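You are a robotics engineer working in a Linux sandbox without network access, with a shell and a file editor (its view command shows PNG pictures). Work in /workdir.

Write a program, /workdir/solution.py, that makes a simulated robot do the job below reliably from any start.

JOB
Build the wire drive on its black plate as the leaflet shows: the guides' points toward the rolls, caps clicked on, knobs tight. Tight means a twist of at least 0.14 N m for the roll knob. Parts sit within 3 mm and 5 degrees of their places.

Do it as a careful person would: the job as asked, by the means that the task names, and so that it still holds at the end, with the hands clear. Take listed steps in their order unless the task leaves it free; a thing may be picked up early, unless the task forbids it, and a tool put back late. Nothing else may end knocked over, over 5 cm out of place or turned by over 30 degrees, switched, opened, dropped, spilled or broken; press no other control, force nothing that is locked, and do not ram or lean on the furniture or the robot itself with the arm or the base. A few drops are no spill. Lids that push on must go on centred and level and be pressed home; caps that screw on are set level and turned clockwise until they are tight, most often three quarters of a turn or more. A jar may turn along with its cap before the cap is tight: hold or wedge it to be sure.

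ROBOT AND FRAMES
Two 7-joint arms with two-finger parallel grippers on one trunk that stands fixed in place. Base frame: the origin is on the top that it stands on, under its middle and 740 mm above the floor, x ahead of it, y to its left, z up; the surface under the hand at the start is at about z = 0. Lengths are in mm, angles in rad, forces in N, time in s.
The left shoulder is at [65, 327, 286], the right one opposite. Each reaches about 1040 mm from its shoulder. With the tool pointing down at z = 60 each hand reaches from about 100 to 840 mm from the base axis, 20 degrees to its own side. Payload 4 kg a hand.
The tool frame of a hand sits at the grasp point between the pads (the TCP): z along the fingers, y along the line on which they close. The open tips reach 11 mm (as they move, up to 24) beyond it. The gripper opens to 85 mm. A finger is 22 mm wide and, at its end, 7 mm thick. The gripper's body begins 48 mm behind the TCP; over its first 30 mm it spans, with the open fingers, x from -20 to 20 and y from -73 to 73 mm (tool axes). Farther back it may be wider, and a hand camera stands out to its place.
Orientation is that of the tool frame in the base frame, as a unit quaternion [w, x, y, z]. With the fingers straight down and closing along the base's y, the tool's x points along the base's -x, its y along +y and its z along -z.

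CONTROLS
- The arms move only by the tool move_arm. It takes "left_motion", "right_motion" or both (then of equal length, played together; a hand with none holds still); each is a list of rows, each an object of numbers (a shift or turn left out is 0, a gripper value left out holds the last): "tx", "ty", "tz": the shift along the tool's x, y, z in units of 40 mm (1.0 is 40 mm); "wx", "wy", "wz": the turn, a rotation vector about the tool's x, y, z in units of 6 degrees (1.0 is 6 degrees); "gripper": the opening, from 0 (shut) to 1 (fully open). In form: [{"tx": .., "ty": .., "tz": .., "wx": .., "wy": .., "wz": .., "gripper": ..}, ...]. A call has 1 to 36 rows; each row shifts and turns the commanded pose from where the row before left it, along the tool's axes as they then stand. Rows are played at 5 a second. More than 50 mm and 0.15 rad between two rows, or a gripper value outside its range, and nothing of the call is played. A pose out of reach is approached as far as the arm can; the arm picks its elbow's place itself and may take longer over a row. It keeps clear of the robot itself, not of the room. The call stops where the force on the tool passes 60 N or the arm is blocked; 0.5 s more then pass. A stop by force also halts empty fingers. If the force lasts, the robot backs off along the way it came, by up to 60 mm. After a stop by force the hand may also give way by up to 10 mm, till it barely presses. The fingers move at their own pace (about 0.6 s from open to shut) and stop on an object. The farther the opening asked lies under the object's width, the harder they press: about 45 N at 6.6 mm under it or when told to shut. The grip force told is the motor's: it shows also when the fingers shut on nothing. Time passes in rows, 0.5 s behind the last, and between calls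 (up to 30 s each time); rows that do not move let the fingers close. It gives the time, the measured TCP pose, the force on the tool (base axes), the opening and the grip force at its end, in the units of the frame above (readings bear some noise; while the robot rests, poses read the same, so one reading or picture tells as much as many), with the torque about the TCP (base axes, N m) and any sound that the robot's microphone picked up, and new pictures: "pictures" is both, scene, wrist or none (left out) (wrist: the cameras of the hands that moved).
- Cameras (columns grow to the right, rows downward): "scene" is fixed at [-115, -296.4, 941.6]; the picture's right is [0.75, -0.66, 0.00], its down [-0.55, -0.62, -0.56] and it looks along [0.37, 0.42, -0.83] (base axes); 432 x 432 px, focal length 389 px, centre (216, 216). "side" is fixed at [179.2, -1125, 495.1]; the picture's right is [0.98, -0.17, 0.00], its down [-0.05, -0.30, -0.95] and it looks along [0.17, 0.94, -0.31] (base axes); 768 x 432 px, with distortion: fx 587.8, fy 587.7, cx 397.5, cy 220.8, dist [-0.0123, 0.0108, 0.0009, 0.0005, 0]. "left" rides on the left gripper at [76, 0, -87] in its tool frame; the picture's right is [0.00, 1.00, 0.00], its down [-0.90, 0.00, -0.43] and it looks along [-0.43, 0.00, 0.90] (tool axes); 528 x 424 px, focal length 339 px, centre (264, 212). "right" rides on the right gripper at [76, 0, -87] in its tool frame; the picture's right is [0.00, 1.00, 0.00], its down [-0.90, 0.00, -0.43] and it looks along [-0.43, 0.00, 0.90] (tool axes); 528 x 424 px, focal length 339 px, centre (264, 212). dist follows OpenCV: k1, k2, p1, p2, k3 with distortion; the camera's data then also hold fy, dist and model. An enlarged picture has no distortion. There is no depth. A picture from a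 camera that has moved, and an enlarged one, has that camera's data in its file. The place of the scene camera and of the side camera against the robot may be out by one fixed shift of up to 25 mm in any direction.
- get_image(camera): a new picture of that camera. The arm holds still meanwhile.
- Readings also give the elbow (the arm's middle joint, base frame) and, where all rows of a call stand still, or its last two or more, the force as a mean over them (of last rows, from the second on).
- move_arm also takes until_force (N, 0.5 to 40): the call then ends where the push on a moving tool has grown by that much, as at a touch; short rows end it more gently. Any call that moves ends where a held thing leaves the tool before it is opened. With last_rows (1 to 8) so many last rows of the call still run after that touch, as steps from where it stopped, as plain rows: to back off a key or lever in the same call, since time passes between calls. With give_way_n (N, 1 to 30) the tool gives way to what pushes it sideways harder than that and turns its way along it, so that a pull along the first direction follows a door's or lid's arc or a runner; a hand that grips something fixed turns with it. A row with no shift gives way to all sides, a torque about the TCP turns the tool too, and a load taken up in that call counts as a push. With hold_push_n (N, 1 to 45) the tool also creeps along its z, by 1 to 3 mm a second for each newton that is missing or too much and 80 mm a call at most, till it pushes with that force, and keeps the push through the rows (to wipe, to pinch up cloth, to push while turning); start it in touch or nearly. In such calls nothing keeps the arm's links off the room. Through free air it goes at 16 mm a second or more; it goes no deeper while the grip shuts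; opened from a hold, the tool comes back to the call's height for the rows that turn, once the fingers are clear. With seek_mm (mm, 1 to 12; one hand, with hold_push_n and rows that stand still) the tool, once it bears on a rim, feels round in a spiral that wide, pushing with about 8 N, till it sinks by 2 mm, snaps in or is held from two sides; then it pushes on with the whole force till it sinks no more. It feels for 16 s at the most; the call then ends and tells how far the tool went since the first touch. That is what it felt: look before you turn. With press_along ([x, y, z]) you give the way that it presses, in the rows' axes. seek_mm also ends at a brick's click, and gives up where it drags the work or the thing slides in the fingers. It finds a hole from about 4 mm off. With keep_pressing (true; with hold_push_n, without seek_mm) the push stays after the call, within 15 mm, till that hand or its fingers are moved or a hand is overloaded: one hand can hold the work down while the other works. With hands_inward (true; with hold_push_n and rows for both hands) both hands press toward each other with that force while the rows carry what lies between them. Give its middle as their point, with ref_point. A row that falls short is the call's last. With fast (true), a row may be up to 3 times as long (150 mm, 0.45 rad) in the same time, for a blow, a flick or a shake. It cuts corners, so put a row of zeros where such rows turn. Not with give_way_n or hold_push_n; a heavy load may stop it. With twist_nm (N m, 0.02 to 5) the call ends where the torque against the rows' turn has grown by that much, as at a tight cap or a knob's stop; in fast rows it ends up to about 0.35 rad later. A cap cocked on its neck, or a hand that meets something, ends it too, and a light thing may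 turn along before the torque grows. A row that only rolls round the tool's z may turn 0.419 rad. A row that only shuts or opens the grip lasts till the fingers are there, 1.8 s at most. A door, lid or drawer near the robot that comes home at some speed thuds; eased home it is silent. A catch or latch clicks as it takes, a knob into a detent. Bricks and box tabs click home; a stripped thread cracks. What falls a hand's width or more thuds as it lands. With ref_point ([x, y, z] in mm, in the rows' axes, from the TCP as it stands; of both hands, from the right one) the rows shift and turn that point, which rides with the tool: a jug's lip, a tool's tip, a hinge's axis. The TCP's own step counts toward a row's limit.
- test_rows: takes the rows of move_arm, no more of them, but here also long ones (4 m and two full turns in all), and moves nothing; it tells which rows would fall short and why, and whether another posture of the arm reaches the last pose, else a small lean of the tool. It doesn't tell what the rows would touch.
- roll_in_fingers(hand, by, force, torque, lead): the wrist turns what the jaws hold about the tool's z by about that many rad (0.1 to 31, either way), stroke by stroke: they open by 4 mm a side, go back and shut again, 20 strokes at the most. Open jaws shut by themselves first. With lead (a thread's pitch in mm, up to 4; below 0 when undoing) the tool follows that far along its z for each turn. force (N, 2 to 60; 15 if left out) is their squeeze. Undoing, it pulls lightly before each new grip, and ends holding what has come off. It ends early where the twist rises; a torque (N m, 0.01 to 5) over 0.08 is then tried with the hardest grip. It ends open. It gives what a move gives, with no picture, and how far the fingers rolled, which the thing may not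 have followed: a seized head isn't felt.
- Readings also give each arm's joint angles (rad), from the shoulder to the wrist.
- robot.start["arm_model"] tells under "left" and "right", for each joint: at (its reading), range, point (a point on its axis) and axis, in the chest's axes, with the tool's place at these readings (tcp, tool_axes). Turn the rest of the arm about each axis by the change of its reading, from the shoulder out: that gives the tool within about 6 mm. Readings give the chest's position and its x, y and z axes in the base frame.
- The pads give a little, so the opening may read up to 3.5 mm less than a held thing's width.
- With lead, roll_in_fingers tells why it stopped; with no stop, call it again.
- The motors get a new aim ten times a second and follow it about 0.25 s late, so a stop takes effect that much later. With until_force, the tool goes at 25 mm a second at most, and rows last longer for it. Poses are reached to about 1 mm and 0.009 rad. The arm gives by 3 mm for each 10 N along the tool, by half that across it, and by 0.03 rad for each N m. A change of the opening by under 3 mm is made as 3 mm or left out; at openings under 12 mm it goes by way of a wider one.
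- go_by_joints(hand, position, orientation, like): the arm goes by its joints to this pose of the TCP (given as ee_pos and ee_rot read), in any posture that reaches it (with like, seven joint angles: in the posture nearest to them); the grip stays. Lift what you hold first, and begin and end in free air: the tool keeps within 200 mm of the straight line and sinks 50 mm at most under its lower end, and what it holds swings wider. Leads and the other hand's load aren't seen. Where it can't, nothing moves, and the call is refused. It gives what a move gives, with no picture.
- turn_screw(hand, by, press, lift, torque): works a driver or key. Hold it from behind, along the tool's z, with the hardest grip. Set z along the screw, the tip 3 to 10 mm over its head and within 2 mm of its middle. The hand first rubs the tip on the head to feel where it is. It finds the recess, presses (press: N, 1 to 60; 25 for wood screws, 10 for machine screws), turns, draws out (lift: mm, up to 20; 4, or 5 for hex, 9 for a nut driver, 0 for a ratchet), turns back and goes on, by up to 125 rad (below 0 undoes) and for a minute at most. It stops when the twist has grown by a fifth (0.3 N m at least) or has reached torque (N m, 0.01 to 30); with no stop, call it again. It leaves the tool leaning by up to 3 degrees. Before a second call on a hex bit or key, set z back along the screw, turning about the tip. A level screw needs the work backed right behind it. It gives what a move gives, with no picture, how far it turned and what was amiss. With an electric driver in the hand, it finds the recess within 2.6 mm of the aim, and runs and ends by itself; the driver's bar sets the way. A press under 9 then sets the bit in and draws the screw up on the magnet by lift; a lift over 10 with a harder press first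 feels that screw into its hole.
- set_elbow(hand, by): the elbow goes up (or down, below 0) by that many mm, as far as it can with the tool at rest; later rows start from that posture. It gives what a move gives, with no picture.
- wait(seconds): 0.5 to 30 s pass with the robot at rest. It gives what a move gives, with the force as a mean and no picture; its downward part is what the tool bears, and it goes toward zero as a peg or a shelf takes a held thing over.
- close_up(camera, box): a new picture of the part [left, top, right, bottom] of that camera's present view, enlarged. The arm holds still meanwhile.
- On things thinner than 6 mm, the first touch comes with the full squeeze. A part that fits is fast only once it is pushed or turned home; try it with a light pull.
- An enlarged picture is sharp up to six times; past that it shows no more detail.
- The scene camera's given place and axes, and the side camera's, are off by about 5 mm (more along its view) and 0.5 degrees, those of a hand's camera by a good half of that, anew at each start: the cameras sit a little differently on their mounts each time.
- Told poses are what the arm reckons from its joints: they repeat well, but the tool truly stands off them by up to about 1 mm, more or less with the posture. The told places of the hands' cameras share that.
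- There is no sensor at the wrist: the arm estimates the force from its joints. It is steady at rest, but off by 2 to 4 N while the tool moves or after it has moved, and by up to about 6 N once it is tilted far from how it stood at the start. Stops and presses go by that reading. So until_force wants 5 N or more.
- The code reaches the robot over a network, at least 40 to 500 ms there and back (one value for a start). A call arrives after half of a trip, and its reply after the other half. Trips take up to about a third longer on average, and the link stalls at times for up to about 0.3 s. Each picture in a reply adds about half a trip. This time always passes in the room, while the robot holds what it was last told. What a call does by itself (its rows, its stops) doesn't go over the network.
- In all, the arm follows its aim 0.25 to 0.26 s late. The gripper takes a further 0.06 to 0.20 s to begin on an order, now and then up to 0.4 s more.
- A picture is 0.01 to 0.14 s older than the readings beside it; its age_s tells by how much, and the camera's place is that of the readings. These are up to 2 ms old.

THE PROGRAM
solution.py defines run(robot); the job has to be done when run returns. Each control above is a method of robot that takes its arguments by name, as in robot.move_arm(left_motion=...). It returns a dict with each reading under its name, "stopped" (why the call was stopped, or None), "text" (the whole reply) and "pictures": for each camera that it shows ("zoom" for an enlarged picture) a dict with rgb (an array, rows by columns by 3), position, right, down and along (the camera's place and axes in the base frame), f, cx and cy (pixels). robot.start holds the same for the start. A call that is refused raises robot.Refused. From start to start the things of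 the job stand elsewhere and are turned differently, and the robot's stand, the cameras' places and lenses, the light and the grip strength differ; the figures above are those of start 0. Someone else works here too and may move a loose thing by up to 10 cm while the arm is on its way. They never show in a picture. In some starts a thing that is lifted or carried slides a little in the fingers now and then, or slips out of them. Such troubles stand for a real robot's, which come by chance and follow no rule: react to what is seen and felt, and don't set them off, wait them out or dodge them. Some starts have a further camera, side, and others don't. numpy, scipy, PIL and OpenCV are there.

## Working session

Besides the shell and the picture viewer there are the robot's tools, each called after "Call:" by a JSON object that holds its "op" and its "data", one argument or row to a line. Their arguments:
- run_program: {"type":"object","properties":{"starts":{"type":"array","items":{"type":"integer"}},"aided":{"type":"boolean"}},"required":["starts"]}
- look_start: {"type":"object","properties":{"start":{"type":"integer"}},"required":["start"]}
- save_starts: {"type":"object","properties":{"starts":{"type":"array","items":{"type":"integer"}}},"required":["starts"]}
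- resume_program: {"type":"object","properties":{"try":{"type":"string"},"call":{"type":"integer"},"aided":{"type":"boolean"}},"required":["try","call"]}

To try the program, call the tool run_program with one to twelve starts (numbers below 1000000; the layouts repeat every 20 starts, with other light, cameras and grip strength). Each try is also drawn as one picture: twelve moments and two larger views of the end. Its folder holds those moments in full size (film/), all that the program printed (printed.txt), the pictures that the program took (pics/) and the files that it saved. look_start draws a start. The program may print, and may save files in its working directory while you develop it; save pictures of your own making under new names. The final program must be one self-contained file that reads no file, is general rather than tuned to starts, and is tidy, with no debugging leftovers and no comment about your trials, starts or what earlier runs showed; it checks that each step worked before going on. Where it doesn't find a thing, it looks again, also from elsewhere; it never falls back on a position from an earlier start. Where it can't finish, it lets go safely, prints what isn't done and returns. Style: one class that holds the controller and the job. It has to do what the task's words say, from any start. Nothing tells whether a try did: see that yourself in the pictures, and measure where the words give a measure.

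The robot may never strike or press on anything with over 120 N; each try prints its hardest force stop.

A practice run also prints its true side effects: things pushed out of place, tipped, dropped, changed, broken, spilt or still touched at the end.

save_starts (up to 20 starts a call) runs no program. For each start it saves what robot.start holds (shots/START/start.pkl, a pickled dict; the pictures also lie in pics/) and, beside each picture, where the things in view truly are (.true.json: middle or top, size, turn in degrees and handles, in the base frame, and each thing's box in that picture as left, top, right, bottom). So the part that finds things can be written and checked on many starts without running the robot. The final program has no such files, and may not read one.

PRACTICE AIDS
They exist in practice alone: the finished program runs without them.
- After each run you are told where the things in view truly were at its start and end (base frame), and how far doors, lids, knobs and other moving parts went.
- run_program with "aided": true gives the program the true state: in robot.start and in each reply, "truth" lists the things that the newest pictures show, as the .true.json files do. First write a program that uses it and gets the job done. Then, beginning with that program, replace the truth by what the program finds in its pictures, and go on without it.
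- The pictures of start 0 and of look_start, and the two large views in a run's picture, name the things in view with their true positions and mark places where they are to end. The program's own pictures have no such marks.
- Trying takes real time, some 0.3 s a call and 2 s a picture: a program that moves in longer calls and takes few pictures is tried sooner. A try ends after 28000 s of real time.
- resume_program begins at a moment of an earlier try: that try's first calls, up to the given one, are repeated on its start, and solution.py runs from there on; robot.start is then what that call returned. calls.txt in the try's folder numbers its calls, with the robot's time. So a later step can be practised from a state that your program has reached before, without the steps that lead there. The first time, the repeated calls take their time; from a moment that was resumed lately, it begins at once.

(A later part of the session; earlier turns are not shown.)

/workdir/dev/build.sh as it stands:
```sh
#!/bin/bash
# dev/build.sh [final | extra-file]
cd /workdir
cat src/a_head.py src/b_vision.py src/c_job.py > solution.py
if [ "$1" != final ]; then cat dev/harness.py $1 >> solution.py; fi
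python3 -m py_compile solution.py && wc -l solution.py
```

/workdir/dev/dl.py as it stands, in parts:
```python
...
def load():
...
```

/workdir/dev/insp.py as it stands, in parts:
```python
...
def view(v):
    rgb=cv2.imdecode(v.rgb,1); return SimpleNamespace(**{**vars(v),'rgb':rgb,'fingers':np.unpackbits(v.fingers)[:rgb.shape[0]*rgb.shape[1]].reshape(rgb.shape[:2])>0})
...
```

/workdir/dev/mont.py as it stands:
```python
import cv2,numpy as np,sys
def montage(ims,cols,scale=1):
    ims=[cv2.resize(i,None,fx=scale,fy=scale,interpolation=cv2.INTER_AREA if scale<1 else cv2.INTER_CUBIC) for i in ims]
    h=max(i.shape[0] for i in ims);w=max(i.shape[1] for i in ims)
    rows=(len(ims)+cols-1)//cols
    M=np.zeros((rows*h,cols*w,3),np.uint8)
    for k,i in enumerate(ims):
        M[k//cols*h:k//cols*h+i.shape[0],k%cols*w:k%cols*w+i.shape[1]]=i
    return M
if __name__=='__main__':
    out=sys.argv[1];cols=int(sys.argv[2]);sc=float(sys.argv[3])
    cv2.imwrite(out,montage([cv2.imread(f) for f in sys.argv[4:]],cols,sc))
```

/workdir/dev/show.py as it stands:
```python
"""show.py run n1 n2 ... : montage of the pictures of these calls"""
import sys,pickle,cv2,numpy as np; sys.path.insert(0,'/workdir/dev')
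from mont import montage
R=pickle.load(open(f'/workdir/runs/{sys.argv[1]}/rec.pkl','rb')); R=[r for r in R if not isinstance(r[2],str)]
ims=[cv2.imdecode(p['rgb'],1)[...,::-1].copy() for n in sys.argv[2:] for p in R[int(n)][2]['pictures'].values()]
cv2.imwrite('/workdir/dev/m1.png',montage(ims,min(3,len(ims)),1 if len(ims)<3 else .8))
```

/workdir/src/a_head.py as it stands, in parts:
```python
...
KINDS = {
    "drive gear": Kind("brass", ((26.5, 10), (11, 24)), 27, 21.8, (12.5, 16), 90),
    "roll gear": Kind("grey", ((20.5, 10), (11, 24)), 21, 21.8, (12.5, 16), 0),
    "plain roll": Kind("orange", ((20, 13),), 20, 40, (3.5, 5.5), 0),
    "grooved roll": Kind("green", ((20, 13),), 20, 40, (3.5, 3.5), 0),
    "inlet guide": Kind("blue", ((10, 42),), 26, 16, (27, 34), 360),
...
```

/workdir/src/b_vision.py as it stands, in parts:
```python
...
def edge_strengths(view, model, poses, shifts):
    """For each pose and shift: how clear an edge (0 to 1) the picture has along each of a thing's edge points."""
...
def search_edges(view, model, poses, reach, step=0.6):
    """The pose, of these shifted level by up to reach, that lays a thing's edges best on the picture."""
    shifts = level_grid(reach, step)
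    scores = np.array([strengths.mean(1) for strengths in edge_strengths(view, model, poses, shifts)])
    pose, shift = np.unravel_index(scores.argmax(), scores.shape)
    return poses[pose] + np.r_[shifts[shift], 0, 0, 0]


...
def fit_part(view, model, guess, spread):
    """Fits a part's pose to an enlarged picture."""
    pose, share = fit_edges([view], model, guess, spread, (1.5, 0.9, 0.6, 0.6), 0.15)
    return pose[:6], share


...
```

```bash
cd /workdir; sed -n 1,400p runs/033_start87/log.txt | sed -n 285,385p | cut -c1-220
```

```text
 146  284.8     > move r 1  [200.5 235.1 38.3] F [-0.7 0.1 0.2] w 30.1 j 1.0 0.8 -0.4 1.8 0.5 0.2 -0.2 
 147  286.3     > move r 4  [199.8 235.0 108.2] F [-0.8 -0.9 0.2] w 30.1 j 1.0 0.7 -0.5 1.7 0.5 0.4 -0.1 
 147  286.3   PICK roll gear G(28.7,<roll gear [200. 240.]>,right,P(200.0,240.0,36.2,y-90.0,l0.0),21.8,31.8)
 147  286.3     TRAVEL P(200.0,240.0,106.2,y-90.0,l0.0)
 148  289.2       > move r 6  [200.4 240.3 105.6] F [1.4 -2.8 -0.4] w 30.1 j 1.1 0.9 -0.5 1.2 0.4 1.1 -0.0 
 148  289.2     INSPECT <roll gear [200. 240.]>
 149  289.2       > get_image
 150  289.2       > close_up
 150  289.2       fit_edges roll gear [200.66 241.33  -0.04   0.     0.     0.  ] d [ 0.06 -0.47 -0.04  0.    0.    0.  ] share 0.82
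 150  289.2       fit_edges knob [200.27 240.2   -0.     0.     0.     0.  ] d [-0.33  0.2  -0.    0.    0.    0.  ] share 0.30
 150  289.2       = [True <roll gear [200.7 241.3]>]
 150  289.2     GRASP G(29.0,<roll gear [200.7 241.3]>,right,P(200.7,241.3,36.2,y-90.0,l0.0),21.8,31.8)
 150  289.2       TRAVEL P(200.7,241.3,106.2,y-90.0,l0.0)
 151  291.2         > move r 3  [200.3 241.3 106.8] F [1.5 -1.4 -0.8] w 30.1 j 1.1 0.9 -0.5 1.2 0.4 1.1 -0.0 
 152  295.1       > move r 4 {'until_force': 12} [200.9 241.4 36.1] F [2.1 -0.2 1.7] w 30.1 j 1.1 1.0 -0.4 1.3 0.4 1.0 -0.0 
 153  296.3       > move r 1  [200.9 241.6 36.2] F [2.0 -0.1 1.6] w 21.6 j 1.1 1.0 -0.4 1.3 0.4 1.0 -0.1 
 154  297.8       > move r 4  [200.1 240.8 106.3] F [0.6 -1.0 -1.8] w 21.6 j 1.1 0.9 -0.5 1.2 0.4 1.1 -0.0 
 154  297.8       = H(roll gear,[-0.12 -0.   36.2 ],l-0.2,t90.0,w21.6)
 154  297.8     = H(roll gear,[-0.12 -0.   36.2 ],l-0.2,t90.0,w21.6)
 154  297.8   FIT back right gear
 154  297.8     LINE_UP back right gear
 154  297.8       TRAVEL P(314.5,4.3,144.2,y-30.0,l-0.2)
 155  300.7         > move r 11  [315.4 4.1 143.6] F [0.6 -0.4 -0.8] w 21.6 j 0.4 0.6 -0.8 1.8 0.6 1.0 1.2 
 156  300.7       > get_image
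 156  300.7       MEASURE_HOLD view
 157  300.7         > close_up
 157  300.7         fit_edges roll gear [  0.16  -0.14 -36.18  90.     0.     0.24] d [ 0.04 -0.14  0.02  0.    0.   -0.  ] share 0.78
 157  300.7         fit_edges roll gear [  0.12  -0.12 -36.21  90.     0.     0.32] d [ 0.01 -0.12  1.49  0.    0.    0.08] share 0.84
 157  300.7         = H(roll gear,[-0.16 -0.14 36.18],l-0.2,t90.0,w21.6)
 157  300.7       LOCATE_PLATE view
 157  300.7         fit_edges plate [276.6   39.04  50.   -89.98   0.     0.  ] d [ 0.38 -0.13  0.    0.05] share 0.98
 157  300.7         = [ 0.38 -0.13  0.    0.05]
 157  300.7       = P(314.9,4.3,86.2,y-30.0,l-0.2)
 157  300.7     PUSH_HOME P(314.9,4.3,86.2,y-30.0,l-0.2) back right gear
 158  302.7       > move r 3  [314.3 4.2 127.2] F [0.1 -1.5 -0.8] w 21.6 j 0.4 0.6 -0.8 1.8 0.6 0.9 1.1 
 159  303.9       > move r 3  [315.3 4.9 122.1] F [-0.4 -2.1 -0.4] w 21.6 j 0.4 0.7 -0.8 1.8 0.6 0.9 1.1 
 160  311.8       > move r 36 {'until_force': 5} [314.8 4.7 86.3] F [-0.5 -2.4 3.1] w 21.6 j 0.4 0.7 -0.8 1.9 0.7 0.8 1.1 
 161  314.0       > move r 8 {'hold_push_n': 12} [314.9 4.8 86.1] F [-1.6 -3.6 10.5] w 21.6 j 0.4 0.7 -0.8 1.9 0.7 0.8 1.1 
 161  314.0       = True
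 162  315.5     > move r 1  [314.7 4.6 86.0] F [-0.5 -2.3 1.3] w 30.1 j 0.4 0.7 -0.8 1.9 0.7 0.8 1.1 
 163  316.9     > move r 4  [315.2 4.0 143.4] F [0.7 -2.5 -2.3] w 30.1 j 0.4 0.6 -0.8 1.8 0.6 1.0 1.2 
 163  316.9     CONFIRM back right gear
 164  316.9       > get_image
 165  316.9       > close_up
 165  316.9       fit_edges roll gear [315.29   3.96  50.01 -90.03   0.     0.  ] d [-0.   -0.18  0.01  0.    0.    0.  ] share 0.70
 165  316.9       = True
 165  316.9 INSTALL left plain roll
 165  316.9   PICK plain roll G(28.4,<plain roll [ 385.6 -283.1]>,right,P(385.6,-283.1,25.4,y-45.0,l0.0),40,50)
 166  318.8     > move r 1  [315.1 4.0 143.2] F [0.6 -2.5 -2.2] w 49.9 j 0.4 0.6 -0.8 1.8 0.6 1.0 1.2 
 166  318.8     TRAVEL P(385.6,-283.1,95.4,y-45.0,l0.0)
 167  320.6       > set_ r 0 {'by': 200} [314.9 4.0 143.3] F [0.6 -1.9 -1.8] w 49.9 j 0.6 0.5 -0.4 1.8 0.2 0.9 1.5 {'right hand out of reach, approached as far as the arm can': 'row 1'}
 168  323.7       > move r 12  [385.9 -283.4 94.9] F [1.4 1.2 0.2] w 49.9 j -0.1 0.4 -0.3 2.2 0.2 0.6 2.0 
 168  323.7     INSPECT <plain roll [ 385.6 -283.1]>
 169  323.7       > get_image
 170  323.7       > close_up
 170  323.7       fit_edges plain roll [ 385.1  -284.03    0.1     0.      0.      0.  ] d [-0.04 -0.02  0.1   0.    0.    0.  ] share 0.93
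 170  323.7       = [True <plain roll [ 385.1 -284. ]>]
 170  323.7     GRASP G(29.4,<plain roll [ 385.1 -284. ]>,right,P(385.1,-284.0,25.4,y-60.0,l0.0),40,50)
 170  323.7       TRAVEL P(385.1,-284.0,95.4,y-60.0,l0.0)
 171  326.0         > move r 5  [385.5 -283.4 95.2] F [0.6 -1.8 -0.4] w 49.9 j -0.0 0.4 -0.2 2.2 0.2 0.6 1.8 
 172  329.9       > move r 4 {'until_force': 12} [384.8 -283.5 25.8] F [-0.9 -0.6 0.5] w 49.9 j 0.0 0.6 -0.1 2.2 0.3 0.3 1.7 
 173  331.6       > move r 1  [384.8 -283.4 25.8] F [-0.6 -1.0 0.7] w 40.0 j 0.0 0.6 -0.1 2.2 0.3 0.3 1.7 
 174  333.1       > move r 4  [384.8 -284.2 95.4] F [0.7 -0.6 -1.7] w 40.0 j -0.0 0.4 -0.2 2.2 0.2 0.6 1.8 
 174  333.1       = H(plain roll,[-0.84 -0.   25.8 ],l0.3,t60.0,w40.0)
 174  333.1     = H(plain roll,[-0.84 -0.   25.8 ],l0.3,t60.0,w40.0)
 174  333.1   FIT left plain roll
 174  333.1     LINE_UP left plain roll
 174  333.1       TRAVEL P(315.4,74.1,133.8,y-180.0,l0.3)
 175  337.6         > move r 19  [315.4 74.0 132.9] F [0.1 -1.6 -0.8] w 40.0 j 1.2 0.6 0.4 1.7 -0.2 0.9 -0.8 
 176  337.6       > get_image
 176  337.6       MEASURE_HOLD view
 177  337.6         > close_up
 177  337.6         fit_edges plain roll [  0.54  -0.12 -25.78  60.     0.    -0.28] d [-0.3  -0.12  0.01  0.    0.    0.04] share 0.94
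 177  337.6         fit_edges plain roll [  0.84  -0.05 -26.22  60.     0.    -0.07] d [-0.01 -0.05  1.08  0.    0.    0.24] share 0.94
 177  337.6         = H(plain roll,[-0.54 -0.12 25.78],l0.3,t60.0,w40.0)
 177  337.6       LOCATE_PLATE view
 177  337.6         fit_edges plate [276.14  39.34  50.   -90.03   0.     0.  ] d [-0.08  0.17  0.    0.01] share 0.96
 177  337.6         = [-0.08  0.17  0.    0.01]
 177  337.6       = P(315.1,74.2,85.8,y-180.0,l0.3)
 177  337.6     PUSH_HOME P(315.1,74.2,85.8,y-180.0,l0.3) left plain roll
 178  339.6       > move r 3  [315.5 74.2 108.0] F [-0.1 -1.2 1.1] w 40.0 j 1.2 0.6 0.3 1.7 -0.3 0.9 -0.8 
 179  340.9       > move r 3  [314.6 74.2 102.3] F [-0.3 -1.0 2.7] w 40.0 j 1.2 0.6 0.3 1.7 -0.3 0.8 -0.8 
 180  346.3       > move r 24 {'until_force': 5} [315.2 73.9 85.9] F [-0.3 -1.7 2.6] w 40.0 j 1.2 0.7 0.3 1.7 -0.3 0.8 -0.8 
 181  348.6       > move r 8 {'hold_push_n': 12} [315.3 74.1 85.8] F [-1.5 -4.0 10.4] w 40.0 j 1.2 0.7 0.3 1.7 -0.3 0.8 -0.8 
 181  348.6       = True
 182  350.6     > move r 1  [315.3 74.0 85.8] F [-0.1 -2.0 2.3] w 48.0 j 1.2 0.7 0.3 1.7 -0.3 0.8 -0.8 
 183  352.0     > move r 4  [315.1 74.3 132.9] F [-0.3 -0.8 -0.8] w 48.0 j 1.2 0.6 0.3 1.7 -0.2 0.9 -0.8 
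 183  352.0     CONFIRM left plain roll
 184  352.0       > get_image
 185  352.0       > close_up
 185  352.0       fit_edges plain roll [315.13  73.7   60.03 -90.03   0.     0.  ] d [-0.21  0.16  0.03  0.    0.    0.  ] share 0.97
 185  352.0       = True
 185  352.0 INSTALL right plain roll
 185  352.0   PICK plain roll G(26.4,<plain roll [114.1  37.4]>,right,P(114.1,37.4,25.4,y-120.0,l0.0),40,50)
 185  352.0     TRAVEL P(114.1,37.4,95.4,y-120.0,l0.0)
 186  355.7       > move r 11  [113.7 37.6 96.3] F [2.1 -1.3 -0.1] w 48.0 j 1.4 0.5 0.0 2.1 -0.0 0.6 -0.4 
 186  355.7     INSPECT <plain roll [114.1  37.4]>
 187  355.7       > get_image
 188  355.7       > close_up
 188  355.7       fit_edges plain roll [113.89  37.18   0.04   0.     0.     0.  ] d [-0.21  0.24  0.04  0.    0.    0.  ] share 0.97
 188  355.7       = [True <plain roll [113.9  37.2]>]
```

```bash
cd /workdir; awk '$1>=285 && $1<=420' runs/033_start87/log.txt | grep -v '^ *[0-9]* *[0-9.]* *> ' | cut -c1-200 | head -150; df -h . | tail -1
```

```text
 286  548.3       fit_edges middle guide [179.75 239.86   0.01  89.77   0.     0.  ] d [ 0.35 -0.14  0.01 -0.23  0.    0.  ] share 0.99
 286  548.3       = [True <middle guide [179.7 239.9]>]
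 286  548.3     GRASP G(29.0,<middle guide [179.7 239.9]>,right,P(179.7,239.9,51.0,y-180.2,l0.0),14,24)
 286  548.3       TRAVEL P(179.7,239.9,121.0,y-180.2,l0.0)
 291  557.6       !! the middle guide slipped out of the fingers
 291  557.6     !! the middle guide slipped out of the fingers
 291  557.6   RECOVER middle guide
 292  559.1     LOOK_ROUND
 292  559.1       TRAVEL P(165.6,214.4,228.7,y-120.0,l25.0)
 294  562.0   PICK middle guide G(12.0,<middle guide [145.2 266.7]>,right,P(143.2,259.3,53.3,y-105.0,l30.0),12,22)
 294  562.0     TRAVEL P(143.2,259.3,123.3,y-105.0,l30.0)
 295  564.5     INSPECT <middle guide [145.2 266.7]>
 297  564.5       fit_edges middle guide [143.26 270.77   0.02  72.34   0.     0.  ] d [ 0.08 -0.4   0.02  0.34  0.    0.  ] share 0.57
 297  564.5       fit_edges middle guide [147.14 266.26   0.01 161.58   0.     0.  ] d [-0.04  0.55  0.01 -0.42  0.    0.  ] share 0.86
 297  564.5       fit_edges middle guide [147.14 266.26   0.01 161.58   0.     0.  ] d [-0.04  0.55  0.01 -0.42  0.    0.  ] share 0.86
 297  564.5       fit_edges middle guide [151.2  264.6    0.01 246.92   0.     0.  ] d [-0.65 -0.18  0.01  0.92  0.    0.  ] share 0.44
 297  564.5       fit_edges middle guide [153.17 272.8   -0.   354.86   0.     0.  ] d [ 0.39  0.56 -0.    0.86  0.    0.  ] share 0.39
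 297  564.5       fit_edges middle guide [136.34 281.09   0.01 352.6    0.     0.  ] d [ 0.36  0.45  0.01 -1.4   0.    0.  ] share 0.45
 297  564.5       fit_edges middle guide [151.2  264.6    0.01  66.92   0.     0.  ] d [-0.65 -0.18  0.01  0.92  0.    0.  ] share 0.47
 297  564.5       fit_edges middle guide [153.1  272.77   0.   174.8    0.     0.  ] d [0.32 0.53 0.   0.8  0.   0.  ] share 0.38
 297  564.5       fit_edges middle guide [136.35 281.1    0.01 172.56   0.     0.  ] d [ 0.37  0.45  0.01 -1.44  0.    0.  ] share 0.44
 297  564.5       = [True <middle guide [147.1 266.3] T90/90>]
 297  564.5     GRASP G(-45.6,<middle guide [147.1 266.3] T90/90>,right,P(146.0,266.6,27.7,y-18.4,l38.0),14,24)
 297  564.5       TRAVEL P(146.0,266.6,97.7,y-18.4,l38.0)
 301  582.6       = H(middle guide,[-31.24   0.     3.86],l127.8,t270.0,w14.1)
 301  582.6     = H(middle guide,[-31.24   0.     3.86],l127.8,t270.0,w14.1)
 301  582.6   PUT_DOWN
 301  582.6     TRAVEL P(160.0,229.3,117.6,y-90.0,l70.0)
 304  591.1     MEASURE_HOLD view
 305  591.1       fit_edges middle guide [  31.01    0.16   -3.88  270.      0.   -127.8 ] d [-0.23  0.16 -0.01  0.    0.   -0.  ] share 0.26
 305  591.1       fit_edges middle guide [  32.42   -0.6    -3.25  270.      0.   -127.8 ] d [-0.   -0.   -0.31  0.    0.   -0.  ] share 0.32
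 305  591.1       fit_edges middle guide [  23.04   -0.56    1.05  270.      0.   -139.76] d [0.03 0.04 0.09 0.   0.   0.04] share 0.16
 305  591.1       = H(middle guide,[-31.24   0.     3.86],l127.8,t270.0,w14.1)
 305  591.1     TRAVEL P(160.0,229.3,117.6,y-90.0,l70.0)
 311  601.7   PICK middle guide G(26.3,<middle guide [160. 240.]>,right,P(160.0,240.0,51.0,y-195.0,l0.0),12,22)
 311  601.7     TRAVEL P(160.0,240.0,121.0,y-195.0,l0.0)
 313  607.9     INSPECT <middle guide [160. 240.]>
 315  607.9       fit_edges middle guide [160.19 240.3   -0.01  89.03   0.     0.  ] d [ 0.19 -0.3  -0.01 -0.97  0.    0.  ] share 0.39
 315  607.9       fit_edges middle guide [160.57 241.93  -0.    89.12   0.     0.  ] d [-0.37  0.06 -0.   -0.88  0.    0.  ] share 0.99
 315  607.9       fit_edges middle guide [160.57 241.93  -0.    89.12   0.     0.  ] d [-0.37  0.06 -0.   -0.88  0.    0.  ] share 0.99
 315  607.9       fit_edges middle guide [163.48 238.32   0.02 192.25   0.     0.  ] d [-0.25  0.19  0.02  0.25  0.    0.  ] share 0.36
 315  607.9       fit_edges middle guide [165.31 241.83   0.03  89.53   0.     0.  ] d [-0.29 -0.03  0.03 -0.47  0.    0.  ] share 0.56
 315  607.9       fit_edges middle guide [159.42 236.4   -0.03  18.51   0.     0.  ] d [ 0.36  0.13 -0.03  0.51  0.    0.  ] share 0.34
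 315  607.9       fit_edges middle guide [151.14 226.89   0.01  -1.17   0.     0.  ] d [ 0.48 -0.05  0.01 -1.17  0.    0.  ] share 0.41
 315  607.9       fit_edges middle guide [165.31 241.83   0.03 269.53   0.     0.  ] d [-0.29 -0.03  0.03 -0.47  0.    0.  ] share 0.58
 315  607.9       fit_edges middle guide [159.42 236.41  -0.03 198.46   0.     0.  ] d [ 0.35  0.14 -0.03  0.46  0.    0.  ] share 0.36
 315  607.9       = [True <middle guide [160.6 241.9] T90/90>]
 315  607.9     GRASP G(-18.4,<middle guide [160.6 241.9] T90/90>,right,P(160.7,252.9,27.7,y-90.9,l12.0),14,24)
 315  607.9       TRAVEL P(160.7,252.9,97.7,y-90.9,l12.0)
 319  625.2       = H(middle guide,[-35.24   0.    14.23],l102.1,t270.0,w14.1)
 319  625.2     = H(middle guide,[-35.24   0.    14.23],l102.1,t270.0,w14.1)
 319  625.2   PUT_DOWN
 319  625.2     TRAVEL P(160.0,227.5,118.6,y-90.0,l70.0)
 322  630.4     MEASURE_HOLD view
 323  630.4       fit_edges middle guide [  35.52    0.37  -14.23  270.      0.   -102.07] d [ 0.29  0.37 -0.    0.    0.    0.03] share 0.67
 323  630.4       fit_edges middle guide [  40.37    0.06  -12.67  270.      0.   -102.04] d [0.   0.06 0.46 0.   0.   0.06] share 0.62
 323  630.4       fit_edges middle guide [ 35.97   0.16 -15.83 270.     0.   -99.17] d [-0.18  0.16  0.05  0.    0.   -0.07] share 0.69
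 323  630.4       = H(middle guide,[-35.52   0.37  14.23],l102.1,t270.0,w14.1)
 323  630.4     TRAVEL P(159.6,227.6,118.9,y-90.0,l70.0)
 328  638.7   PICK middle guide G(27.0,<middle guide [160. 240.]>,right,P(160.0,240.0,51.0,y-195.0,l0.0),12,22)
 328  638.7     TRAVEL P(160.0,240.0,121.0,y-195.0,l0.0)
 330  645.0     INSPECT <middle guide [160. 240.]>
 332  645.0       fit_edges middle guide [158.44 237.17   0.01  -0.26   0.     0.  ] d [-0.36  0.17  0.01 -0.26  0.    0.  ] share 0.42
 332  645.0       fit_edges middle guide [159.86 251.37  -0.06  89.17   0.     0.  ] d [-0.14  0.17 -0.06 -0.83  0.    0.  ] share 0.99
 332  645.0       fit_edges middle guide [159.86 251.37  -0.06  89.17   0.     0.  ] d [-0.14  0.17 -0.06 -0.83  0.    0.  ] share 0.99
 332  645.0       fit_edges middle guide [171.49 250.04   0.02  73.89   0.     0.  ] d [ 0.29 -0.23  0.02  1.89  0.    0.  ] share 0.44
 332  645.0       fit_edges middle guide [164.63 250.67   0.02  89.47   0.     0.  ] d [-0.03 -0.53  0.02 -0.53  0.    0.  ] share 0.56
 332  645.0       fit_edges middle guide [158.67 244.82  -0.03  18.82   0.     0.  ] d [ 0.54  0.15 -0.03  0.82  0.    0.  ] share 0.38
 332  645.0       fit_edges middle guide [171.45 249.96   0.02 253.68   0.     0.  ] d [ 0.25 -0.31  0.02  1.68  0.    0.  ] share 0.44
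 332  645.0       fit_edges middle guide [164.63 250.67   0.02 269.48   0.     0.  ] d [-0.04 -0.53  0.02 -0.52  0.    0.  ] share 0.58
 332  645.0       fit_edges middle guide [156.49 244.38  -0.03 342.1    0.     0.  ] d [ 0.22 -0.29 -0.03  0.1   0.    0.  ] share 0.45
 332  645.0       = [True <middle guide [159.9 251.4] T90/90>]
 332  645.0     GRASP G(-26.2,<middle guide [159.9 251.4] T90/90>,right,P(160.0,259.0,28.3,y-90.8,l22.0),14,24)
 332  645.0       TRAVEL P(160.0,259.0,98.3,y-90.8,l22.0)
 336  662.4       = H(middle guide,[-34.56   0.     9.85],l111.8,t270.0,w14.1)
 336  662.4     = H(middle guide,[-34.56   0.     9.85],l111.8,t270.0,w14.1)
 336  662.4   PUT_DOWN
 336  662.4     TRAVEL P(160.0,228.6,119.2,y-90.0,l70.0)
 339  667.5     MEASURE_HOLD view
 340  667.5       fit_edges middle guide [  34.59    0.11   -9.84  270.      0.   -111.87] d [ 0.02  0.11  0.01  0.    0.   -0.03] share 0.79
 340  667.5       fit_edges middle guide [  35.95   -0.52  -10.31  270.      0.   -111.99] d [-0.01  0.08 -1.02  0.    0.   -0.15] share 0.36
 340  667.5       = H(middle guide,[-34.59   0.11   9.84],l111.9,t270.0,w14.1)
 340  667.5     TRAVEL P(159.9,228.6,119.2,y-90.0,l70.0)
 345  675.8   PICK middle guide G(26.7,<middle guide [160. 240.]>,right,P(160.0,240.0,51.0,y-195.0,l0.0),12,22)
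 345  675.8     TRAVEL P(160.0,240.0,121.0,y-195.0,l0.0)
 347  682.0     INSPECT <middle guide [160. 240.]>
 349  682.0       fit_edges middle guide [160.07 238.6    0.    90.25   0.     0.  ] d [0.07 0.4  0.   0.25 0.   0.  ] share 0.41
 349  682.0       fit_edges middle guide [160.27 237.91   0.08  89.29   0.     0.  ] d [ 0.27 -0.22  0.08 -0.71  0.    0.  ] share 0.98
 349  682.0       fit_edges middle guide [160.27 237.95   0.08  89.2    0.     0.  ] d [ 0.27 -0.18  0.08 -0.8   0.    0.  ] share 0.96
 349  682.0       fit_edges middle guide [163.08 226.1   -0.01 173.51   0.     0.  ] d [ 0.28  0.1  -0.01 -0.49  0.    0.  ] share 0.39
 349  682.0       fit_edges middle guide [165.04 238.32   0.02  89.58   0.     0.  ] d [ 0.37  0.19  0.02 -0.42  0.    0.  ] share 0.47
 349  682.0       fit_edges middle guide [158.77 232.84  -0.02  11.78   0.     0.  ] d [ 0.64  0.31 -0.02 -0.22  0.    0.  ] share 0.36
 349  682.0       fit_edges middle guide [163.07 226.12  -0.01 353.59   0.     0.  ] d [ 0.27  0.12 -0.01 -0.41  0.    0.  ] share 0.39
 349  682.0       fit_edges middle guide [165.04 238.32   0.02 269.58   0.     0.  ] d [ 0.37  0.19  0.02 -0.42  0.    0.  ] share 0.49
 349  682.0       fit_edges middle guide [156.06 231.92  -0.01 341.98   0.     0.  ] d [-0.21 -0.61 -0.01 -0.02  0.    0.  ] share 0.64
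 349  682.0       = [True <middle guide [160.3 237.9] T90/90>]
 349  682.0     GRASP G(-16.2,<middle guide [160.3 237.9] T90/90>,right,P(160.4,248.8,27.7,y-90.7,l12.0),14,24)
 349  682.0       TRAVEL P(160.4,248.8,97.7,y-90.7,l12.0)
 353  699.7       = H(middle guide,[-35.33   0.    14.47],l102.2,t270.0,w14.1)
 353  699.7     = H(middle guide,[-35.33   0.    14.47],l102.2,t270.0,w14.1)
 353  699.7   PUT_DOWN
 353  699.7     TRAVEL P(160.0,227.3,118.8,y-90.0,l70.0)
 356  704.8     MEASURE_HOLD view
 357  704.8       fit_edges middle guide [  34.8     0.29  -14.5   270.      0.   -102.19] d [-0.54  0.29 -0.03  0.    0.   -0.01] share 0.45
 357  704.8       fit_edges middle guide [  39.      0.15  -13.29  270.      0.   -102.18] d [ 0.    0.15  0.4   0.    0.   -0.  ] share 0.52
 357  704.8       fit_edges middle guide [ 34.46   0.14 -15.64 270.     0.   -99.67] d [ 0.02  0.14  0.48  0.    0.   -0.49] share 0.76
 357  704.8       = H(middle guide,[-34.46   0.14  15.64],l99.7,t270.0,w14.1)
 357  704.8     TRAVEL P(159.9,226.7,117.6,y-90.0,l70.0)
 362  713.4   PICK middle guide G(27.0,<middle guide [160. 240.]>,right,P(160.0,240.0,51.0,y-195.0,l0.0),12,22)
 362  713.4     TRAVEL P(160.0,240.0,121.0,y-195.0,l0.0)
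 364  719.7     INSPECT <middle guide [160. 240.]>
 366  719.7       fit_edges middle guide [159.66 246.57   0.01  95.86   0.     0.  ] d [-0.34 -0.03  0.01 -0.14  0.    0.  ] share 0.41
 366  719.7       fit_edges middle guide [160.21 248.27  -0.05  89.5    0.     0.  ] d [ 0.21 -0.13 -0.05 -0.5   0.    0.  ] share 0.97
 366  719.7       fit_edges middle guide [160.21 248.26  -0.05  89.51   0.     0.  ] d [ 0.21 -0.14 -0.05 -0.49  0.    0.  ] share 0.97
 366  719.7       fit_edges middle guide [173.32 247.22   0.02  83.08   0.     0.  ] d [ 0.26 -0.24  0.02 -0.92  0.    0.  ] share 0.51
 366  719.7       fit_edges middle guide [165.02 247.68   0.02  89.9    0.     0.  ] d [ 0.35  0.21  0.02 -0.1   0.    0.  ] share 0.53
 366  719.7       fit_edges middle guide [159.45 241.79  -0.03  19.27   0.     0.  ] d [ 0.39 -0.08 -0.03  1.27  0.    0.  ] share 0.39
 366  719.7       fit_edges middle guide [150.97 232.51   0.02  -0.63   0.     0.  ] d [ 0.3  -0.03  0.02 -0.63  0.    0.  ] share 0.38
 366  719.7       fit_edges middle guide [165.02 247.68   0.02 269.9    0.     0.  ] d [ 0.35  0.21  0.02 -0.1   0.    0.  ] share 0.55
 366  719.7       fit_edges middle guide [159.45 241.79  -0.03 199.25   0.     0.  ] d [ 0.38 -0.08 -0.03  1.25  0.    0.  ] share 0.41
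 366  719.7       = [True <middle guide [160.2 248.3] T90/90>]
 366  719.7     GRASP G(-26.2,<middle guide [160.2 248.3] T90/90>,right,P(160.3,255.9,28.3,y-90.5,l22.0),14,24)
 366  719.7       TRAVEL P(160.3,255.9,98.3,y-90.5,l22.0)
 371  738.1       !! the fingers missed the middle guide
 371  738.1     !! the fingers missed the middle guide
 371  738.1   RECOVER middle guide
 372  739.6     LOOK_ROUND
 372  739.6       TRAVEL P(160.4,226.8,228.7,y-90.0,l25.0)
 375  743.0   PICK middle guide G(24.8,<middle guide [178.4 295.4]>,right,P(178.4,295.4,51.0,y-150.0,l0.0),12,22)
 375  743.0     TRAVEL P(178.4,295.4,121.0,y-150.0,l0.0)
 377  747.4     INSPECT <middle guide [178.4 295.4]>
 379  747.4       fit_edges middle guide [177.09 290.77   0.01  86.88   0.     0.  ] d [-0.11 -0.61  0.01  2.88  0.    0.  ] share 0.38
 379  747.4       fit_edges middle guide [178.37 295.71   0.11  89.03   0.     0.  ] d [ 0.57  0.13  0.11 -0.97  0.    0.  ] share 0.93
 379  747.4       fit_edges middle guide [178.36 295.79   0.1   88.99   0.     0.  ] d [ 0.56  0.21  0.1  -1.01  0.    0.  ] share 0.95
 379  747.4       fit_edges middle guide [189.86 298.33   0.02 283.54   0.     0.  ] d [-0.08 -0.06  0.02  1.54  0.    0.  ] share 0.52
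 379  747.4       fit_edges middle guide [182.75 296.96   0.02 269.65   0.     0.  ] d [ 0.27  0.44  0.02 -0.35  0.    0.  ] share 0.59
 379  747.4       fit_edges middle guide [176.16 295.45  -0.   334.87   0.     0.  ] d [ 0.22 -0.14 -0.   -1.13  0.    0.  ] share 0.36
 379  747.4       fit_edges middle guide [190.86 297.36   0.04  96.71   0.     0.  ] d [-0.01 -0.09  0.04  0.71  0.    0.  ] share 0.57
 379  747.4       fit_edges middle guide [182.75 296.96   0.02  89.65   0.     0.  ] d [ 0.27  0.44  0.02 -0.35  0.    0.  ] share 0.62
 379  747.4       fit_edges middle guide [176.15 295.45  -0.   154.85   0.     0.  ] d [ 0.21 -0.13 -0.   -1.15  0.    0.  ] share 0.36
 379  747.4       = [True <middle guide [178.4 295.8] T90/270>]
 379  747.4     GRASP G(-31.0,<middle guide [178.4 295.8] T90/270>,right,P(178.5,303.5,28.3,y-91.0,l22.0),14,24)
 379  747.4       TRAVEL P(178.5,303.5,98.3,y-91.0,l22.0)
 383  764.2       = H(middle guide,[-35.23  -0.     9.19],l111.8,t450.0,w14.1)
 383  764.2     = H(middle guide,[-35.23  -0.     9.19],l111.8,t450.0,w14.1)
 383  764.2   PUT_DOWN
 383  764.2     TRAVEL P(160.0,229.4,119.6,y-90.0,l70.0)
 386  768.8     MEASURE_HOLD view
 387  768.8       fit_edges middle guide [  35.33    0.14   -9.19  450.      0.   -111.78] d [ 0.1   0.14  0.    0.    0.   -0.02] share 0.76
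 387  768.8       fit_edges middle guide [  36.62   -0.45   -9.72  450.      0.   -111.9 ] d [-0.01  0.15 -1.08  0.    0.   -0.13] share 0.33
/dev/vda        252G   18G   65G  22% /
```

```bash
cd /workdir; grep -n "INSTALL inlet" -A70 runs/033_start90/log.txt | grep -v '> move' | cut -c1-190 | head -60; grep -n "SURVEY" -A400 runs/033_start90/log.txt | grep "= \[\[" | cut -c1-900
```

```text
513: 239  462.1 INSTALL inlet guide
514- 239  462.1   PICK inlet guide G(26.3,<inlet guide [279.8 289.8]>,right,P(279.8,289.8,50.9,y-240.0,l0.0),16,26)
516- 241  471.7     > go_b l 0  [249.7 540.4 345.0] F [1.1 -0.9 -0.8] w 47.6 j -0.9 -0.1 -0.0 1.8 -0.0 1.4 0.8 
517- 241  471.7     TRAVEL P(279.8,289.8,120.9,y-240.0,l0.0)
518- 242  481.5       > go_b r 0  [267.0 254.9 345.3] F [0.6 -3.8 -1.2] w 28.8 j 1.2 0.9 0.1 0.4 -0.1 1.9 -2.2 
520- 243  483.9     INSPECT <inlet guide [279.8 289.8]>
521- 244  483.9       > get_image
522- 245  483.9       > close_up
523- 245  483.9       fit_edges inlet guide [287.26 283.33  -0.04 124.02   0.     0.  ] d [ 0.27 -0.46 -0.04 -1.98  0.    0.  ] share 0.58
524- 245  483.9       fit_edges inlet guide [287.5  283.01  -0.06 303.53   0.     0.  ] d [ 0.24 -0.32 -0.02 -0.49  0.    0.  ] share 0.64
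525- 245  483.9       fit_edges inlet guide [276.33 299.45   0.01 322.71   0.     0.  ] d [ 0.27  0.33  0.01 -1.29  0.    0.  ] share 0.59
526- 245  483.9       fit_edges inlet guide [291.36 302.92  -0.01 232.48   0.     0.  ] d [ 0.37  0.07 -0.01 -1.52  0.    0.  ] share 0.55
527- 245  483.9       fit_edges inlet guide [294.04 278.76   0.01 134.13   0.     0.  ] d [0.25 0.18 0.01 2.13 0.   0.  ] share 0.59
528- 245  483.9       fit_edges inlet guide [279.3  295.49   0.02 136.22   0.     0.  ] d [ 0.44  0.1   0.02 -1.78  0.    0.  ] share 0.37
529- 245  483.9       fit_edges inlet guide [293.85 284.26  -0.02 318.02   0.     0.  ] d [ 0.05  0.07 -0.02  0.02  0.    0.  ] share 0.56
530- 245  483.9       fit_edges inlet guide [291.75 279.06  -0.02 306.73   0.     0.  ] d [-0.18 -0.46 -0.02  0.73  0.    0.  ] share 0.53
531- 245  483.9       fit_edges inlet guide [280.37 293.77   0.04 316.05   0.     0.  ] d [ 0.58  0.25  0.04 -1.95  0.    0.  ] share 0.57
532- 245  483.9       fit_edges inlet guide [293.56 284.69   0.03 137.92   0.     0.  ] d [-0.23  0.51  0.03 -0.08  0.    0.  ] share 0.62
533- 245  483.9       = [True <inlet guide [287.3 283.3]>]
534- 245  483.9     GRASP G(28.1,<inlet guide [287.3 283.3]>,right,P(287.3,283.3,50.9,y-236.0,l0.0),16,26)
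535- 245  483.9       TRAVEL P(287.3,283.3,120.9,y-236.0,l0.0)
540- 249  499.4       = H(inlet guide,[ 0.36 -0.   51.  ],l0.0,t540.0,w16.0)
541- 249  499.4     = H(inlet guide,[ 0.36 -0.   51.  ],l0.0,t540.0,w16.0)
542- 249  499.4   FIT inlet guide
543- 249  499.4     LINE_UP inlet guide
544- 249  499.4       TRAVEL P(344.2,65.6,159.0,y-270.0,l0.0)
546- 251  501.9       > get_image
547- 251  501.9       MEASURE_HOLD view
548- 252  501.9         > close_up
549- 252  501.9         fit_edges inlet guide [  0.02   0.15 -51.   540.     0.    -0.03] d [0.37 0.15 0.   0.   0.   0.02] share 0.70
550- 252  501.9         fit_edges inlet guide [ -0.35   0.75 -61.32 540.     0.    -0.09] d [ 0.    0.15  0.18  0.    0.   -0.05] share 0.69
551- 252  501.9         fit_edges inlet guide [  2.36   0.73 -51.03 540.     0.    -1.96] d [-0.16  0.13 -0.07  0.    0.    1.08] share 0.59
552- 252  501.9         = H(inlet guide,[-0.02  0.15 51.  ],l0.0,t540.0,w16.0)
553- 252  501.9       LOCATE_PLATE view
554- 252  501.9         fit_edges plate [325.73  -9.58  50.   -90.01   0.     0.  ] d [-0.38  0.15  0.    0.03] share 1.00
555- 252  501.9         = [-0.38  0.15  0.    0.03]
556- 252  501.9       = P(343.9,65.3,101.0,y-270.0,l0.0)
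557- 252  501.9     PUSH_HOME P(343.9,65.3,101.0,y-270.0,l0.0) inlet guide
562- 256  513.4       = True
565- 258  516.5     CONFIRM inlet guide
566- 259  516.5       > get_image
567- 260  516.5       > close_up
568- 260  516.5       fit_edges inlet guide [344.18  65.9   50.18 -90.15   0.     0.  ] d [ 0.03  0.14  0.18 -0.11  0.    0.  ] share 0.95
569- 260  516.5       = True
570- 260  516.5 INSTALL middle guide
571- 260  516.5   PICK middle guide G(16.1,<middle guide [232.3 367. ]>,right,P(232.0,366.0,52.8,y-105.0,l12.0),12,22)
572- 260  516.5     TRAVEL P(232.0,366.0,122.8,y-105.0,l12.0)
574- 261  523.4     INSPECT <middle guide [232.3 367. ]>
575- 262  523.4       > get_image
576- 263  523.4       > close_up
577- 263  523.4       fit_edges middle guide [233.3  367.83   0.04 148.93   0.     0.  ] d [ 0.1  -0.03  0.04 -1.07  0.    0.  ] share 0.91
578- 263  523.4       = [True <middle guide [233.3 367.8]>]
579- 263  523.4     GRASP G(17.4,<middle guide [233.3 367.8]>,right,P(232.7,366.9,52.7,y-121.1,l12.0),14,24)
580- 263  523.4       TRAVEL P(232.7,366.9,122.7,y-121.1,l12.0)
46-  39   68.5     = [[326.02  -9.63  50.   -89.86] [ 0.03  1.7  -4.42] [-5.09 -4.23 -5.11]]
64-  51   98.5     = [[326.11  -9.73  50.   -90.04] [-0.57  1.57 -1.27] [ 1.6  -3.07 -0.47]]
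65-  51   98.5   = [[326.11  -9.73  50.   -90.04] [496.   30.    0.  -96.2] [<drive gear [342.9 213.5]> <roll gear [419.7 282.7]> <middle guide [232.3 367. ]> <roll gear [264.7 150.8]> <inlet guide [288.9 285.3]> <roll gear [170.   83.2]> <knob [422.1  82.4]> <plain roll [ 153.2 -116.5]> <grooved roll [144.4   6.9]> <cap [ 251.4 -178.3]> <cap [ 494.1 -258.5]> <cap [ 164.3 -189.4]> <plain roll [  52.7 -110.2]> <knob [204.3   8.3]> <outlet guide [161.4 170.8]> <grooved roll [ 233.8 -432.1]> <knob [ 407.8 -458.3]> <roll gear [396.6 -43.7]>]]
```

```bash
cd /workdir; python3 dev/show.py 033_start90 244 245 252 260
```

```text
(no output)
```

View /workdir/dev/m1.png

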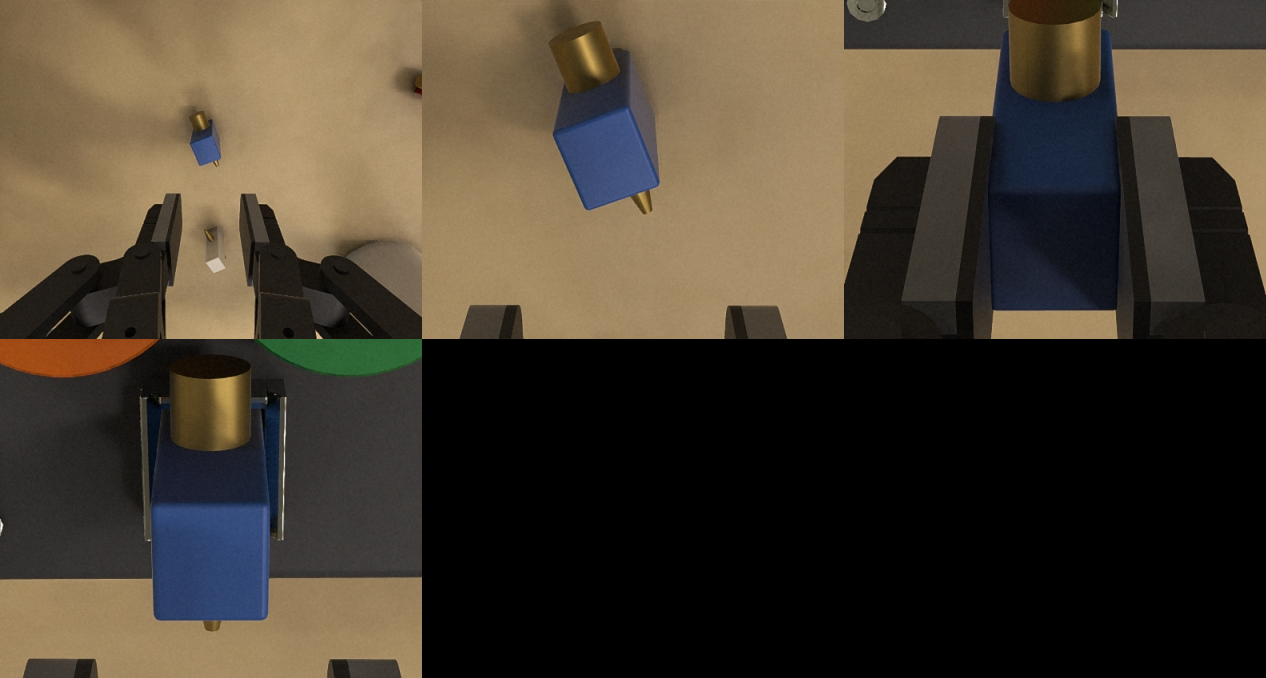

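```bash
cd /workdir; dev/build.sh final; rm -f data/fits_0* data/views_0* ; time python3 dev/insp.py
cat > /tmp/e1.py <<'EOF'
import sys,pickle,time,numpy as np; sys.path.insert(0,'/workdir/dev'); sys.path.insert(0,'/workdir')
import insp, solution as S
from functools import partial
D=pickle.load(open('/workdir/data/insp.pkl','rb'))
def ms(view,name,spot,reach):
    model, period = partial(S.part_edges, name), S.KINDS[name].period
    poses = [np.r_[spot, yaw, 0, 0] for yaw in range(0, min(period, 180) + 1, 6)]
    pose, share = S.fit_part(view, model, S.search_edges(view, model, poses, (reach, reach)), [2, 2, 0.5, 5 * (period > 0)])
    w=share; m=0
    if period == 360:
        ps=[pose, pose + [0, 0, 0, 180, 0, 0]]
        sc=[s.mean() for s in S.edge_strengths(view, partial(S.brass_edges, name), ps, np.zeros((1,3)))]
        pose=ps[int(np.argmax(sc))]; m=abs(sc[0]-sc[1])
    w=S.fit_part(view, partial(S.whole_edges, name), pose, [2, 2, 0.5, 5])[1]
    return pose,share,w,m
k=int(sys.argv[1]); out=[]
for i,d in enumerate(D):
    if 'guide' not in d['name'] or i%2!=k: continue
    v=insp.view(d['close']); t=time.time()
    out.append((i,d['run'],d['n'],d['name'],d['said'],d['spot'],ms(v,d['name'],d['spot'],7.2),ms(v,d['name'],d['spot'],13.2),time.time()-t))
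pickle.dump(out,open(f'/tmp/e1_{k}.pkl','wb'))
EOF
(OMP_NUM_THREADS=1 python3 /tmp/e1.py 0 & OMP_NUM_THREADS=1 python3 /tmp/e1.py 1; wait)
```

```text
1577 solution.py
1449 322
real	0m23.937s
user	0m17.171s
sys	0m2.093s
```

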